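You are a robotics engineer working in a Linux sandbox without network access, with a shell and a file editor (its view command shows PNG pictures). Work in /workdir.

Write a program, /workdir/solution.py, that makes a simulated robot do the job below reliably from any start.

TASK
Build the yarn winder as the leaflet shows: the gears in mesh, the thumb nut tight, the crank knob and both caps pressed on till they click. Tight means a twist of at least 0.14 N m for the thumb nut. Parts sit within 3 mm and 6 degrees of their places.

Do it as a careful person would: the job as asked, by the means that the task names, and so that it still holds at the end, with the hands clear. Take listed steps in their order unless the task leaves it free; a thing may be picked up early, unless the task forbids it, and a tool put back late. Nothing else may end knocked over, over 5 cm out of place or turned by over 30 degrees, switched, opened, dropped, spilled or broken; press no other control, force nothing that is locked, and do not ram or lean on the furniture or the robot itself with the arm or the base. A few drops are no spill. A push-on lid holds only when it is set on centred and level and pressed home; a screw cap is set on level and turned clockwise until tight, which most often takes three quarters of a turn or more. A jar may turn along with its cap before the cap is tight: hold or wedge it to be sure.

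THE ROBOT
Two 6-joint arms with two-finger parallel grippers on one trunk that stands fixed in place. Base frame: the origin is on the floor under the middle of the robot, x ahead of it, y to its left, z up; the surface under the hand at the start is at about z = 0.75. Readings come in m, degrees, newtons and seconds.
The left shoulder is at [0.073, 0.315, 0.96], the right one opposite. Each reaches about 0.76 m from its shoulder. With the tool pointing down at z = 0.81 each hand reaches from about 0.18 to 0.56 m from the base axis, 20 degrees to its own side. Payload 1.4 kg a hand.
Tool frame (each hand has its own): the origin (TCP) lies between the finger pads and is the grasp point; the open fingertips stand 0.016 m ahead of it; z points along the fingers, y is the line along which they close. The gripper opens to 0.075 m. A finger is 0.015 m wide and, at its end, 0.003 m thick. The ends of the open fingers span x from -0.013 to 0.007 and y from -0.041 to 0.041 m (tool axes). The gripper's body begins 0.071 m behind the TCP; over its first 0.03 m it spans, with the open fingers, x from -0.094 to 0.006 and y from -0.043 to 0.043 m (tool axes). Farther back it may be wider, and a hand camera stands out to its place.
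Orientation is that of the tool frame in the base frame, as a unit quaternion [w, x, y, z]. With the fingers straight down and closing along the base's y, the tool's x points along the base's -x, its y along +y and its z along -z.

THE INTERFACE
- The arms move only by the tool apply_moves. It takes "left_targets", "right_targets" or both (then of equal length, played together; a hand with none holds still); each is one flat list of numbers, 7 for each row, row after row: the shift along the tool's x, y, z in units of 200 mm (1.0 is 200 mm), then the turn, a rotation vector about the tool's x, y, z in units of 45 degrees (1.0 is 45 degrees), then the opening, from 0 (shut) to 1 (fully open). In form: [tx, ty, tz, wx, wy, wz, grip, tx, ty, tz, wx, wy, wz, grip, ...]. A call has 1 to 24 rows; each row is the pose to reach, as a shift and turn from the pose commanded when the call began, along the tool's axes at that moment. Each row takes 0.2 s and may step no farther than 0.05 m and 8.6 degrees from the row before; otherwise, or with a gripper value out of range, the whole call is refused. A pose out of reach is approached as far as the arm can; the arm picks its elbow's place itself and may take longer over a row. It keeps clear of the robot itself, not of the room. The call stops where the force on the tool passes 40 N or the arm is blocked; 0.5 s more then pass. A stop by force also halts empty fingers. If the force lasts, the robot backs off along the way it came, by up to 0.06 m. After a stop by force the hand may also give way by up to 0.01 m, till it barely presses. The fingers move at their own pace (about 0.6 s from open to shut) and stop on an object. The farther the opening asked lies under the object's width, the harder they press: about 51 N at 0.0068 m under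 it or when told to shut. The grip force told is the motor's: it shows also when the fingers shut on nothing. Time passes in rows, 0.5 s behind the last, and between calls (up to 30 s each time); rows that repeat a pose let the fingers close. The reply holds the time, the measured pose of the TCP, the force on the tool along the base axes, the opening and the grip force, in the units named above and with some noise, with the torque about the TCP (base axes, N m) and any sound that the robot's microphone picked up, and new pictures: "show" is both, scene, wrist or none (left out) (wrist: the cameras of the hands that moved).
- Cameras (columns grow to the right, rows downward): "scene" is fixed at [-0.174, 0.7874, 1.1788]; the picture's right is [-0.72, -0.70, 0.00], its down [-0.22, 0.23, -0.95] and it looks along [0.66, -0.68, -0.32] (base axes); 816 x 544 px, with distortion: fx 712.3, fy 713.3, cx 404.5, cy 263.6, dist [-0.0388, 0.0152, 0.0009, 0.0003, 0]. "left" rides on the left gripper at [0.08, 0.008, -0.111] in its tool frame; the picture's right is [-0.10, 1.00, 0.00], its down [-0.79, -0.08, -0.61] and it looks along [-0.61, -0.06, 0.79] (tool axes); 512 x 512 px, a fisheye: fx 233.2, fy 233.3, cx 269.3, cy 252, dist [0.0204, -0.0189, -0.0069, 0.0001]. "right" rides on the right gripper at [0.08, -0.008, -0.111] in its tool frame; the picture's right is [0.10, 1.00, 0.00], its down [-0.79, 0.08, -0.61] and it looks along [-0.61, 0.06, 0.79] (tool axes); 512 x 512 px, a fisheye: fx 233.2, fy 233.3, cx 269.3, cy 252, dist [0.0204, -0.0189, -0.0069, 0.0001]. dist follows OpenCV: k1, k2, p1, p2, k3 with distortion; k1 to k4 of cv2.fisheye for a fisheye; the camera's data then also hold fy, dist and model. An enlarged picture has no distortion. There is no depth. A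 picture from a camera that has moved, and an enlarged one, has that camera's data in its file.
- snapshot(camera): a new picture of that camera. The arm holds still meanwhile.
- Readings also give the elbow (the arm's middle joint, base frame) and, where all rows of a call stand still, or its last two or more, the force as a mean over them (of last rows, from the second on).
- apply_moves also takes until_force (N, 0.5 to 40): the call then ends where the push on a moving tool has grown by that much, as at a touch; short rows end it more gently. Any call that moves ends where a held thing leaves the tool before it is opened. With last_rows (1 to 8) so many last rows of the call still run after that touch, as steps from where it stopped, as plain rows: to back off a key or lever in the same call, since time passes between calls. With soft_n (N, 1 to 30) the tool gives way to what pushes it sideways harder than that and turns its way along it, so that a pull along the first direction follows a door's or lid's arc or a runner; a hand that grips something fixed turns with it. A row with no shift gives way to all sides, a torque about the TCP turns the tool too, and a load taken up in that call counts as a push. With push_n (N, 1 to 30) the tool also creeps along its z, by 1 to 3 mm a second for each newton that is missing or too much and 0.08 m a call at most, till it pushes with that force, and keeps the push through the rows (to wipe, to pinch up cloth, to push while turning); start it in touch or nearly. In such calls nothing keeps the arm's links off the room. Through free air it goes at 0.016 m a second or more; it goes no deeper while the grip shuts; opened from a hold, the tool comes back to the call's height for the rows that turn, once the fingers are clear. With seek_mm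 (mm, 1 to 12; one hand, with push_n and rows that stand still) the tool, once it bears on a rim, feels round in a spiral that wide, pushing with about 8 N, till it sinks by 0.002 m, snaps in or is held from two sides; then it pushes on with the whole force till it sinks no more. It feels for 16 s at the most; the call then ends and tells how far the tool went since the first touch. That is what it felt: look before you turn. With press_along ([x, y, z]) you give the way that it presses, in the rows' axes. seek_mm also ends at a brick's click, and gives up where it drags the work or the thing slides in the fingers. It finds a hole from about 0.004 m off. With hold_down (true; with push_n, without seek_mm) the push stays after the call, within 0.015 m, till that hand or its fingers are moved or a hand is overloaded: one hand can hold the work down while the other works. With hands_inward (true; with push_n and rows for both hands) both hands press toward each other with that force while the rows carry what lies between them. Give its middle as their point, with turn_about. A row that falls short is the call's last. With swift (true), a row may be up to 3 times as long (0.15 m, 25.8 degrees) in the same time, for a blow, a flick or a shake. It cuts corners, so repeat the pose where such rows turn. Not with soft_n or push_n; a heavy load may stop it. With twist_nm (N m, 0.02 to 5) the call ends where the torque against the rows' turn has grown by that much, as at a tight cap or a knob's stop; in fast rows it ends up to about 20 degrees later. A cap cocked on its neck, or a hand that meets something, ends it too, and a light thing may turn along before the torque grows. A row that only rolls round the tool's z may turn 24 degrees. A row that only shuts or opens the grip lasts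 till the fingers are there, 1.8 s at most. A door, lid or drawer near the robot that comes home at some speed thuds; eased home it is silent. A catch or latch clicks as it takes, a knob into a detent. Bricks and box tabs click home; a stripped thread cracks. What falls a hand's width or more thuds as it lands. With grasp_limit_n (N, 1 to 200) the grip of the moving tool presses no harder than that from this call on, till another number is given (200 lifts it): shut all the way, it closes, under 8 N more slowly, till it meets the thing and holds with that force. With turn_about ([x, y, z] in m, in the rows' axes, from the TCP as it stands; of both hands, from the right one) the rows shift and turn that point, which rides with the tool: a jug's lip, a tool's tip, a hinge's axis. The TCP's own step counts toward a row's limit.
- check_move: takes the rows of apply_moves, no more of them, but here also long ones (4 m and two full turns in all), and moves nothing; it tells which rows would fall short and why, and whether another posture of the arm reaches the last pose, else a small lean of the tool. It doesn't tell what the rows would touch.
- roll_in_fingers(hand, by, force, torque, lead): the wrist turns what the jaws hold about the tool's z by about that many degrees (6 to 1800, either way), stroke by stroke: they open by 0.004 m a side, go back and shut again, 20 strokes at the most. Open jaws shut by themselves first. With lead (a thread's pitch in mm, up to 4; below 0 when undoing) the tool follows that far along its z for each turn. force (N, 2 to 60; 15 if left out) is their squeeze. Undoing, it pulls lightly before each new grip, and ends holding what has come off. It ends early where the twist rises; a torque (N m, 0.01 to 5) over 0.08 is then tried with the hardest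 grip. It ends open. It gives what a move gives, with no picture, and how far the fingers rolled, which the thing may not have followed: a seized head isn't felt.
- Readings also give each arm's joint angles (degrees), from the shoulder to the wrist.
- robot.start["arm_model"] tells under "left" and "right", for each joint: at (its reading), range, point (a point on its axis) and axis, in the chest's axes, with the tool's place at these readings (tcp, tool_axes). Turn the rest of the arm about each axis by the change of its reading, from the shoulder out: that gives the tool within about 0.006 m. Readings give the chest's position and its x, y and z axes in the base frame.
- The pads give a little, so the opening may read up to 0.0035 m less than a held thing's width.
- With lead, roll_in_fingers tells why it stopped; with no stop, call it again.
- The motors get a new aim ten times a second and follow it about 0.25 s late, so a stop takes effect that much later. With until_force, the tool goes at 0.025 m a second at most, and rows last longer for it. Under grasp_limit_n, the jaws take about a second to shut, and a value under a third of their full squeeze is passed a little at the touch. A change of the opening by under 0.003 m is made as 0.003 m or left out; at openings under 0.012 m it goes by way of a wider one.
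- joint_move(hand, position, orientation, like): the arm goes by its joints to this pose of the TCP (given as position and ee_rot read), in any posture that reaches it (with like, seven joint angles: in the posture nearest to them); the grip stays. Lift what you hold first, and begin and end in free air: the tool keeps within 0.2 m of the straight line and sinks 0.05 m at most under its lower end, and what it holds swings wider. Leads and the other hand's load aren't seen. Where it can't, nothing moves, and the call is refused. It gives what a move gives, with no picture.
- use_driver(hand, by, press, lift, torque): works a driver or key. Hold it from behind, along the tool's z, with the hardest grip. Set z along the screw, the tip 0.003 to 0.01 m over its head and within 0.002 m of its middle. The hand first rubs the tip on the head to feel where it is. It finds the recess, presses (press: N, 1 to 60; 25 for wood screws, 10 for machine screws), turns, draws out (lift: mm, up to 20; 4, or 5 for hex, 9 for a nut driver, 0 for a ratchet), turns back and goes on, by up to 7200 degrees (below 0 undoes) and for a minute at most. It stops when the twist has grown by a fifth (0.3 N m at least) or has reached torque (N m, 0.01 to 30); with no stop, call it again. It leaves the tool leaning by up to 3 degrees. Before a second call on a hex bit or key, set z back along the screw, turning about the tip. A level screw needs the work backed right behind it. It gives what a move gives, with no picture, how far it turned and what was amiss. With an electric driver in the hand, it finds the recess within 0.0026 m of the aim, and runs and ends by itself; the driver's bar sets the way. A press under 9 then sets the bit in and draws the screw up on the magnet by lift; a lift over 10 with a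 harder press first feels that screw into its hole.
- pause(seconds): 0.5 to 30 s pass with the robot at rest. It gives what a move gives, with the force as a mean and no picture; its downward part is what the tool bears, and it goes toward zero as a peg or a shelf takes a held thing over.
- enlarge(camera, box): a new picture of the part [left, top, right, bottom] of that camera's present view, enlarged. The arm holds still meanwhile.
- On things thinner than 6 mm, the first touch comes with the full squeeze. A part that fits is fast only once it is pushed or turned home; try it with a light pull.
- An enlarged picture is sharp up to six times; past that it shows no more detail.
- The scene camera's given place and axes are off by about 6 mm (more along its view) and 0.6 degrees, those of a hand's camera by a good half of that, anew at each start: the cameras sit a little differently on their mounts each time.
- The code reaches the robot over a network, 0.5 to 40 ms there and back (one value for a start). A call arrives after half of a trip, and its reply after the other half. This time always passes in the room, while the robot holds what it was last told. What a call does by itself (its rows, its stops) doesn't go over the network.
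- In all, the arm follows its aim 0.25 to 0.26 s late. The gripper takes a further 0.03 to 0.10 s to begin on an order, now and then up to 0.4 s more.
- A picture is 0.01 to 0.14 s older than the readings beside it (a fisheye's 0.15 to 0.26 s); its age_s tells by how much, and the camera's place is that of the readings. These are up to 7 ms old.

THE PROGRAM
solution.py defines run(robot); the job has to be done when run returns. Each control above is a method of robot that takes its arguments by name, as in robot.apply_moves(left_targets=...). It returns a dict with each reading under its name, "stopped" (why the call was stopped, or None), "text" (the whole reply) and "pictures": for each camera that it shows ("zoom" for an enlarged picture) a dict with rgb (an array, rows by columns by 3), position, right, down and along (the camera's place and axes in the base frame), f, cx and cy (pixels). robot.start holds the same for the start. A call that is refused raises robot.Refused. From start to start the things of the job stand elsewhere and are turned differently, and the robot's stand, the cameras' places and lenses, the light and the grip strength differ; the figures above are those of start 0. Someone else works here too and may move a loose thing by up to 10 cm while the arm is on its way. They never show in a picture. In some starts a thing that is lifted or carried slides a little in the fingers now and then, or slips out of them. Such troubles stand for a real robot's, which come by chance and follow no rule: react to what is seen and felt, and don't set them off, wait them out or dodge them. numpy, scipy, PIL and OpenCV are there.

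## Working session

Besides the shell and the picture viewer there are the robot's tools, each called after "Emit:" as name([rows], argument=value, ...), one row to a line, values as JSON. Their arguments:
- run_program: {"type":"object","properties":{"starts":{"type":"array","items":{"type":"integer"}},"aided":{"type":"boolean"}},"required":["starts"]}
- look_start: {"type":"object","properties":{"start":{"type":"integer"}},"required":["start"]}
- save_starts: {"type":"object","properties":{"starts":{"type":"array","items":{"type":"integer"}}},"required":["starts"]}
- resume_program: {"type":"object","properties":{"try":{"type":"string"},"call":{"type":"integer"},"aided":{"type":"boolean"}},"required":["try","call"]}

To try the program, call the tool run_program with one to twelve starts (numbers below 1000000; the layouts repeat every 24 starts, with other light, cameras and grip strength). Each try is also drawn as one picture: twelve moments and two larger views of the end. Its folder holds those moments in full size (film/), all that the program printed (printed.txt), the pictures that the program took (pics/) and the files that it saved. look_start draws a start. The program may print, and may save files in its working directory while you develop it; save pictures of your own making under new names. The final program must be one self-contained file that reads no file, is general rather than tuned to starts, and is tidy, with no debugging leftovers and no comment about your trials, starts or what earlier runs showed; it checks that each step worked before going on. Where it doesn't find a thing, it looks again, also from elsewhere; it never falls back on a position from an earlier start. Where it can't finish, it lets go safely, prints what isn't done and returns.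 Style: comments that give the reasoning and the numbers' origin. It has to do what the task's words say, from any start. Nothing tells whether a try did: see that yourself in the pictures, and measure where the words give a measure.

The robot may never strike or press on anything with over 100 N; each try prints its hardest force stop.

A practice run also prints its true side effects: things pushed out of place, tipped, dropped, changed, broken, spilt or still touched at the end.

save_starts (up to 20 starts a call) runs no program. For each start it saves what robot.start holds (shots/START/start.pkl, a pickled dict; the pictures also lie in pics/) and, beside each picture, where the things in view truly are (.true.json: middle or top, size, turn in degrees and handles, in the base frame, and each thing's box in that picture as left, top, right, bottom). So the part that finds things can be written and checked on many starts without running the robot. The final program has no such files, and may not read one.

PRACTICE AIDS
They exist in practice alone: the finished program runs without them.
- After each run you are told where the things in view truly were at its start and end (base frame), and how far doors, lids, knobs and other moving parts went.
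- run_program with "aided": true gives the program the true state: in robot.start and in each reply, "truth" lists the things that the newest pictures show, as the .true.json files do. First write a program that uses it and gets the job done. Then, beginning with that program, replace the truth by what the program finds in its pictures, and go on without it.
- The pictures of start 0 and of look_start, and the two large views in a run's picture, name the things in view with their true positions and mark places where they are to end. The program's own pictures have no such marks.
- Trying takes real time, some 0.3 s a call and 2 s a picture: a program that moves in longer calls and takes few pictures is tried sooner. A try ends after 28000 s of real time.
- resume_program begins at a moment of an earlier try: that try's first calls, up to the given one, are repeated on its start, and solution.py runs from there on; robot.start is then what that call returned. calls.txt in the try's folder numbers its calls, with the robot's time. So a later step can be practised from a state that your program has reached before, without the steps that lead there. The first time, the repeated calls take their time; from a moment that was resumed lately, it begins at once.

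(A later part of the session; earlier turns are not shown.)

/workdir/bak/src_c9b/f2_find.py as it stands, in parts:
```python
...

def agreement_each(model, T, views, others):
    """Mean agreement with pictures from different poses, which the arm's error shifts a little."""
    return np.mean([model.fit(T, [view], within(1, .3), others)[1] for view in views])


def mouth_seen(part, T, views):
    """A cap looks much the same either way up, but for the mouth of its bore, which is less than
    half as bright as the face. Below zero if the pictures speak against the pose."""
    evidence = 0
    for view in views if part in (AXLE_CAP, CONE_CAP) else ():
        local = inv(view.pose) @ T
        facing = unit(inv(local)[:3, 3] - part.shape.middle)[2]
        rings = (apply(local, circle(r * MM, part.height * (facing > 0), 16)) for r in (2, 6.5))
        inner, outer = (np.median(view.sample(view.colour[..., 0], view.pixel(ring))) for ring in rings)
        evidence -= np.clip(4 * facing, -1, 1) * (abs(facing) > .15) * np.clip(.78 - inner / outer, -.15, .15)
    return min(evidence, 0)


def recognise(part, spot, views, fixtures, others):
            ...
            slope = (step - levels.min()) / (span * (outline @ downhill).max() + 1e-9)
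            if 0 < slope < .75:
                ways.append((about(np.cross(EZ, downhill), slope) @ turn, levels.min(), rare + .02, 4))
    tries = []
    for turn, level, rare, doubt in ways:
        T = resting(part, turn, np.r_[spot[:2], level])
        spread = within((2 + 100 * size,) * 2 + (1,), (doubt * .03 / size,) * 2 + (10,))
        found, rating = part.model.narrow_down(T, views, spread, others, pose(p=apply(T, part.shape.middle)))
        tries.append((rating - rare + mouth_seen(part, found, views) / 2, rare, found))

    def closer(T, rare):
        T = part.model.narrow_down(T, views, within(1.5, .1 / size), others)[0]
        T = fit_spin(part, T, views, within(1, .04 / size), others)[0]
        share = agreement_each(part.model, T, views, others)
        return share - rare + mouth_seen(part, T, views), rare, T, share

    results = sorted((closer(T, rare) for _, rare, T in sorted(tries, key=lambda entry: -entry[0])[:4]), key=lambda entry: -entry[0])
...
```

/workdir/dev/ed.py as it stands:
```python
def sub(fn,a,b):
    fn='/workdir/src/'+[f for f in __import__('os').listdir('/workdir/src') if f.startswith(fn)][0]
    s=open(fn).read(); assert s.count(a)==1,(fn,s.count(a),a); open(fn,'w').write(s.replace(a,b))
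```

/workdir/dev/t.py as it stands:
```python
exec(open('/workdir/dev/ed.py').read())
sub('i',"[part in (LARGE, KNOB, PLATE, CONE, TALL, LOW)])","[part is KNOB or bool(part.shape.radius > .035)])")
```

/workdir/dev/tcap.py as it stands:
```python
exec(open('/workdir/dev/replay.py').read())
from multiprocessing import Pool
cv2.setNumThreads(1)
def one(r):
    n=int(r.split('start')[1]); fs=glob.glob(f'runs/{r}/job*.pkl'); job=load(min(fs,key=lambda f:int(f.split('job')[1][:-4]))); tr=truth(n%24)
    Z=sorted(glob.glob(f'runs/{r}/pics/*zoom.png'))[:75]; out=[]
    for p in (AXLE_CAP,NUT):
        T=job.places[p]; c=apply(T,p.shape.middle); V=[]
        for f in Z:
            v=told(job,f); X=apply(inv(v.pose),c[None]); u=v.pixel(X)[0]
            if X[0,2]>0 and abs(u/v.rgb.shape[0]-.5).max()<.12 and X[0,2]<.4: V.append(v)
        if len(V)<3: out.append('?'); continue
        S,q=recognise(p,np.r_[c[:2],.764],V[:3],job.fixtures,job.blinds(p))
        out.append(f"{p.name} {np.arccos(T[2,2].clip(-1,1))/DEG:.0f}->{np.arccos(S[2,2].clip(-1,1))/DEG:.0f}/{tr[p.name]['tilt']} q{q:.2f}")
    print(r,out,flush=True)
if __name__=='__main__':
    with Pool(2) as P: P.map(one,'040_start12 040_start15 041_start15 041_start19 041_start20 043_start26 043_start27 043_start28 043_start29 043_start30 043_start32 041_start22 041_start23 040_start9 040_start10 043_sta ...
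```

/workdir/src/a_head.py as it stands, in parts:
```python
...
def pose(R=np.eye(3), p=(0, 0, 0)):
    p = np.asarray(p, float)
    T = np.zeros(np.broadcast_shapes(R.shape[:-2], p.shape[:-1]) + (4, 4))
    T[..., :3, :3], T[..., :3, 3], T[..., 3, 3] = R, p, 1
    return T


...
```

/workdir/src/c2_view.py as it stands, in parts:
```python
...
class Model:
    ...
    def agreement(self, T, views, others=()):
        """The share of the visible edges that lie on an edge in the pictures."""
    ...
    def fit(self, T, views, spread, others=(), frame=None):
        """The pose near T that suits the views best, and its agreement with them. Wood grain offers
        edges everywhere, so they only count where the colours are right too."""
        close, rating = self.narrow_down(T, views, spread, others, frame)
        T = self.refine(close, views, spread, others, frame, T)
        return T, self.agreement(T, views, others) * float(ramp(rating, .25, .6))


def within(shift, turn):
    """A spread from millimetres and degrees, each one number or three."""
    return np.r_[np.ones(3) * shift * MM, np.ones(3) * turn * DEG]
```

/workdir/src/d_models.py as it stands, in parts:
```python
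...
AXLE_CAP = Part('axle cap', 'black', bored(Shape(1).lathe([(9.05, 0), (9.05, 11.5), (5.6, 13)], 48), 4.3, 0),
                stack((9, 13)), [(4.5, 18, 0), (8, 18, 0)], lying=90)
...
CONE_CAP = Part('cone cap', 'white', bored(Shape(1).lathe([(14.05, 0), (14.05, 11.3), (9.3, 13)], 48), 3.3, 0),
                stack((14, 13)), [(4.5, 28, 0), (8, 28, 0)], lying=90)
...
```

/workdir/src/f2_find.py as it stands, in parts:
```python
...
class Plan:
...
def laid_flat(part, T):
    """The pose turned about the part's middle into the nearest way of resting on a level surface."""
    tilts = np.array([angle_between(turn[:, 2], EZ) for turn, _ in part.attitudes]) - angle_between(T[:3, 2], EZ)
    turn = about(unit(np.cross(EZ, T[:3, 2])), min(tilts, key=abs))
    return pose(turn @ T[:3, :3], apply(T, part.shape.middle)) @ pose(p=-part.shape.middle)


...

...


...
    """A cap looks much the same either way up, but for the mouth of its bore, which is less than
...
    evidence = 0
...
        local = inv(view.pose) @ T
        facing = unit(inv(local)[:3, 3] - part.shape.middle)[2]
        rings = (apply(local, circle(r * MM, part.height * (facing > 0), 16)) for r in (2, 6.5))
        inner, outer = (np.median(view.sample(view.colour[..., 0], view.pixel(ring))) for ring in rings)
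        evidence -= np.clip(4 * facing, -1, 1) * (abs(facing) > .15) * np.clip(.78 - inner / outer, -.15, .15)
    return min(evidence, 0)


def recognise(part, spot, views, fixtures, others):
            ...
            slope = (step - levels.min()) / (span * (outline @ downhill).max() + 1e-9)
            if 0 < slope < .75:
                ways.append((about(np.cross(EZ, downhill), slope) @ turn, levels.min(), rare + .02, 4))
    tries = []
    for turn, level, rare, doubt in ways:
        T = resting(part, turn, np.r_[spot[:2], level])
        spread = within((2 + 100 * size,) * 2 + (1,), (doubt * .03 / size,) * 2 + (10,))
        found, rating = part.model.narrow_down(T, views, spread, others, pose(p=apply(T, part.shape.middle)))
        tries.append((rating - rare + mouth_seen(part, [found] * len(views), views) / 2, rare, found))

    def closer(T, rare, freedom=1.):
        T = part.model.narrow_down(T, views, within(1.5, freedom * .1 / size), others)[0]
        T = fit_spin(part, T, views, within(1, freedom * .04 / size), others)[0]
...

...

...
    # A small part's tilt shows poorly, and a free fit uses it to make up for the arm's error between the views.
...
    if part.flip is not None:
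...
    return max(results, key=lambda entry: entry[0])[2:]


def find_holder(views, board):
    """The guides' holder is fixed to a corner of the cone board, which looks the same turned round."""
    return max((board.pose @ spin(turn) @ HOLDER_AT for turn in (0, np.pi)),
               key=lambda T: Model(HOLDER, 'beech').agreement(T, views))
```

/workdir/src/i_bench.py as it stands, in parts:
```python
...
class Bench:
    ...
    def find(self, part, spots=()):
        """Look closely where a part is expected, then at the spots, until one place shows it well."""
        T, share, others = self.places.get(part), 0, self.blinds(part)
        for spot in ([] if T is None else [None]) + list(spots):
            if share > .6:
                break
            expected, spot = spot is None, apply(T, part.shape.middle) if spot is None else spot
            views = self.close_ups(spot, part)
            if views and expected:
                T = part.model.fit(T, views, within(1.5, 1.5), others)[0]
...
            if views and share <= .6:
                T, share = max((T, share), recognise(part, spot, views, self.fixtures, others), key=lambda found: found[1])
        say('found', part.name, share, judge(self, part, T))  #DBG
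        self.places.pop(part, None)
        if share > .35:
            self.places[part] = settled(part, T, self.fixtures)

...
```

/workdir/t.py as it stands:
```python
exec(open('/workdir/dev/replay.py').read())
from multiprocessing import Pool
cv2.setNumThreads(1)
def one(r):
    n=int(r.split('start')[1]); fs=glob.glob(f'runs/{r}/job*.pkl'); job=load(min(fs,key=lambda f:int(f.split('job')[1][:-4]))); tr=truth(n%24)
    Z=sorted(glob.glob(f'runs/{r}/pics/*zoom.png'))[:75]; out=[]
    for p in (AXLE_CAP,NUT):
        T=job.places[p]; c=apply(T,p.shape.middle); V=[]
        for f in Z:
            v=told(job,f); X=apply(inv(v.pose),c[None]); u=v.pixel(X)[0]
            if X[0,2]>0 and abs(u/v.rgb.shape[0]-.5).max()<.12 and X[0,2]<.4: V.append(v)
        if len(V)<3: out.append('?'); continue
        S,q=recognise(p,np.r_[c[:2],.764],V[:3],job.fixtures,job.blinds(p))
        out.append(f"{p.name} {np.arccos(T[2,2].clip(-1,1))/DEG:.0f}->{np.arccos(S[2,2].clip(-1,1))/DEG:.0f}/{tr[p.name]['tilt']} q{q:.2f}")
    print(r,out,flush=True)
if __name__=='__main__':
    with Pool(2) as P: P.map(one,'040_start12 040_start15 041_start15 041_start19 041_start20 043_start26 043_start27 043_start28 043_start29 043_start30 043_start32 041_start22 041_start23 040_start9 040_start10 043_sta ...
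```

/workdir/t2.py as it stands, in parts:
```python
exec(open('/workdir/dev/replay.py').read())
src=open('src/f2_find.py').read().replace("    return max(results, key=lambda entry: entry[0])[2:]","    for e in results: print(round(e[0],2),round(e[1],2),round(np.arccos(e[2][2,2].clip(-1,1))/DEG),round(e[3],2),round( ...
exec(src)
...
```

View /workdir/m0.png

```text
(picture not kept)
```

```bash
cd /workdir && export OMP_NUM_THREADS=1 && cp t.py dev/tcap.py && cat > t3.py <<'EOF'
exec(open('/workdir/dev/ed.py').read())
sub('f2','def mouth_seen(part, T, views):','def mouth_seen(part, poses, views):')
sub('f2','''half as bright as the face. Below zero if the pictures speak against the pose."""
    evidence = 0
    for view in views if part in (AXLE_CAP, CONE_CAP) else ():''','''half as bright as the face. Below zero if the views speak against the poses, one for each."""
    evidence = 0
    for T, view in zip(poses, views if part in (AXLE_CAP, CONE_CAP) else ()):''')
sub('f2','mouth_seen(part, found, views) / 2','mouth_seen(part, [found] * len(views), views) / 2')
s=open('src/f2_find.py').read()
a=s.index("        share = agreement_each(part.model, T, views, others)\n        return share - rare"); b=s.index('def find_holder')
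s=s[:a]+'''        poses, share = fit_each(part.model, T, views, others)
        return share - rare + mouth_seen(part, poses, views), rare, T, share

    def best(entries, count):
        return [(rare, T) for _, rare, T, *_ in sorted(entries, key=lambda entry: -entry[0])[:count]]

    results = [closer(T, rare) for rare, T in best(tries, 4)]
    # A small part's tilt shows poorly, and a free fit uses it to make up for the arm's error between the views.
    results += [closer(laid_flat(part, T), rare - .02, .1) for rare, T in best(results, 4)]
    if part.flip is not None:
        results += [closer(T @ part.flip, rare + .06 * round(T[2, 2]), freedom) for rare, T in best(results, 2) for freedom in (.1, 1)]
    return max(results, key=lambda entry: entry[0])[2:]


'''+s[b:]
open('src/f2_find.py','w').write(s)
sub('f2','''def agreement_each(model, T, views, others):
    """Mean agreement with pictures from different poses, which the arm's error shifts a little."""
    return np.mean([model.fit(T, [view], within(1, .3), others)[1] for view in views])''','''def fit_each(model, T, views, others):
    """The arm's error shifts each picture a little. Returns the pose in each, and the mean agreement."""
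    poses, shares = zip(*(model.fit(T, [view], within(1.2, .3), others) for view in views))
    return poses, np.mean(shares)''')
sub('i','share = agreement_each(part.model, T, views, others)','share = fit_each(part.model, T, views, others)[1]')
EOF
python3 t3.py; sed -i 's/agreement_each(p.model,S,Z\[p.name\],oth)/fit_each(p.model,S,Z[p.name],oth)[1]/' dev/tfind.py; time python3 dev/tcap.py 2>&1 | grep -v "'?', '?'"; time python3 dev/tfind.py | cut -c1-200 | sed 's/tall [0-9. ]*\[[^]]*\]; //; s/shor [0-9. ]*\[[^]]*\]//'
```

```text
040_start12 ['axle cap 11->0/0 q0.79', 'thumb nut 1->0/0 q0.71']
040_start15 ['axle cap 4->0/0 q0.93', 'thumb nut 136->38/41 q0.67']
041_start19 ['axle cap 15->1/0 q0.89', 'thumb nut 3->0/0 q0.68']
043_start26 ['axle cap 14->0/0 q0.91', 'thumb nut 1->0/0 q0.65']
043_start27 ['axle cap 16->1/0 q0.91', 'thumb nut 1->0/0 q0.81']
043_start29 ['axle cap 0->0/0 q0.88', 'thumb nut 35->38/40 q0.66']
043_start30 ['axle cap 17->0/0 q0.93', 'thumb nut 4->1/0 q0.74']
043_start32 ['axle cap 15->0/0 q0.74', 'thumb nut 1->0/0 q0.79']
041_start23 ['axle cap 179->90/180 q0.47', 'thumb nut 1->0/0 q0.71']
040_start9 ['axle cap 1->0/0 q0.83', 'thumb nut 28->28/30 q0.58']
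040_start10 ['axle cap 88->90/90 q0.82', 'thumb nut 0->0/0 q0.62']
043_start41 ['axle cap 90->90/90 q0.80', 'thumb nut 1->0/0 q0.60']
0 36 windin 0.88 [r0 s14 e1.0 tilt 94/94 y0]; 
1 38 
4 31 windin 0.64 [r0 s7 e4.5 tilt 94/94 y0]; yarn p 0.78 [r0 s3 e3.3 tilt 10/10 y0]; 
2 36 windin 0.88 [r0 s12 e1.6 tilt 0/0 y0]; thumb  0.48 [r0 s2 e2.0 tilt 0/0 y8]; 
5 38 large  0.73 [r0 s2 e4.2 tilt 0/0 y0]; small  0.74 [r0 s2 e3.9 tilt 0/0 y1]; 
6 36 
9 36 windin 0.68 [r0 s10 e1.6 tilt 94/94 y0]; 
10 38 
11 32 windin 0.88 [r0 s11 e1.7 tilt 94/94 y0]; thumb  0.54 [r1 s4 e1.1 tilt 0/0 y-1]; axle c 0.87 [r1 s1 e2.1 tilt 0/0 y0]; shor 0.74 [-0.6  0.3  0.3  0.2 -0
15 38 
17 34 axle c 0.78 [r0 s1 e4.7 tilt 90/90 y0]; 
22 35 thumb  0.69 [r0 s2 e3.0 tilt 0/0 y-5]; 
23 38 
real	1m6.964s
user	2m4.266s
sys	0m1.829s

real	4m7.894s
user	7m41.331s
sys	0m3.102s
```

```bash
cd /workdir; wc -l src/*.py; ls dev runs | head -100
```

```text
   124 src/a_head.py
   129 src/b_kin.py
    93 src/c1_shape.py
   235 src/c2_view.py
   191 src/d_models.py
   159 src/f1_survey.py
   177 src/f2_find.py
   237 src/g_arm.py
   102 src/h_plan.py
   242 src/i_bench.py
   418 src/j_job.py
     6 src/k_run.py
  2113 total
dev:
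__pycache__
armdev.py
ba.py
ba1.pkl
ba2.pkl
ba3.pkl
build.py
c5.pkl
c5.py
cal.py
cal0.pkl
cal1.pkl
cal10.pkl
cal11.pkl
cal17.pkl
cal2.pkl
cal3.pkl
cal4.pkl
cal5.pkl
cal6.pkl
cal7.pkl
cal8.pkl
cal9.pkl
cam.py
common.py
devglob.py
ed.py
env.py
exp.py
finger.pkl
fitfinger.py
fitparts.py
fitshape.py
go.sh
hooks.py
kin.py
lg.sh
mksv.py
mont.py
ovs.py
p1.py
p2.py
partfit.py
parts0.py
pecks.py
replay.py
survey_prog.py
sv0.pkl
sv1.pkl
sv10.pkl
sv11.pkl
sv17.pkl
sv2.pkl
sv3.pkl
sv4.pkl
sv5.pkl
sv6.pkl
sv7.pkl
sv8.pkl
sv9.pkl
t.py
t1.py
t2.py
t3.py
t4.py
t5.py
t6.py
tcap.py
tdiag.py
tfind.py
tplan.py
truth.py
v1.py
v2.py
v3.py
vis.py
w0.pkl
w1.pkl
w10.pkl
w11.pkl
w15.pkl
w17.pkl
w2.pkl
w22.pkl
w23.pkl
w4.pkl
w5.pkl
w6.pkl
w9.pkl

runs:
003_start4
004_start3
005_start3
006_start0
006_start1
006_start10
006_start11
006_start2
```

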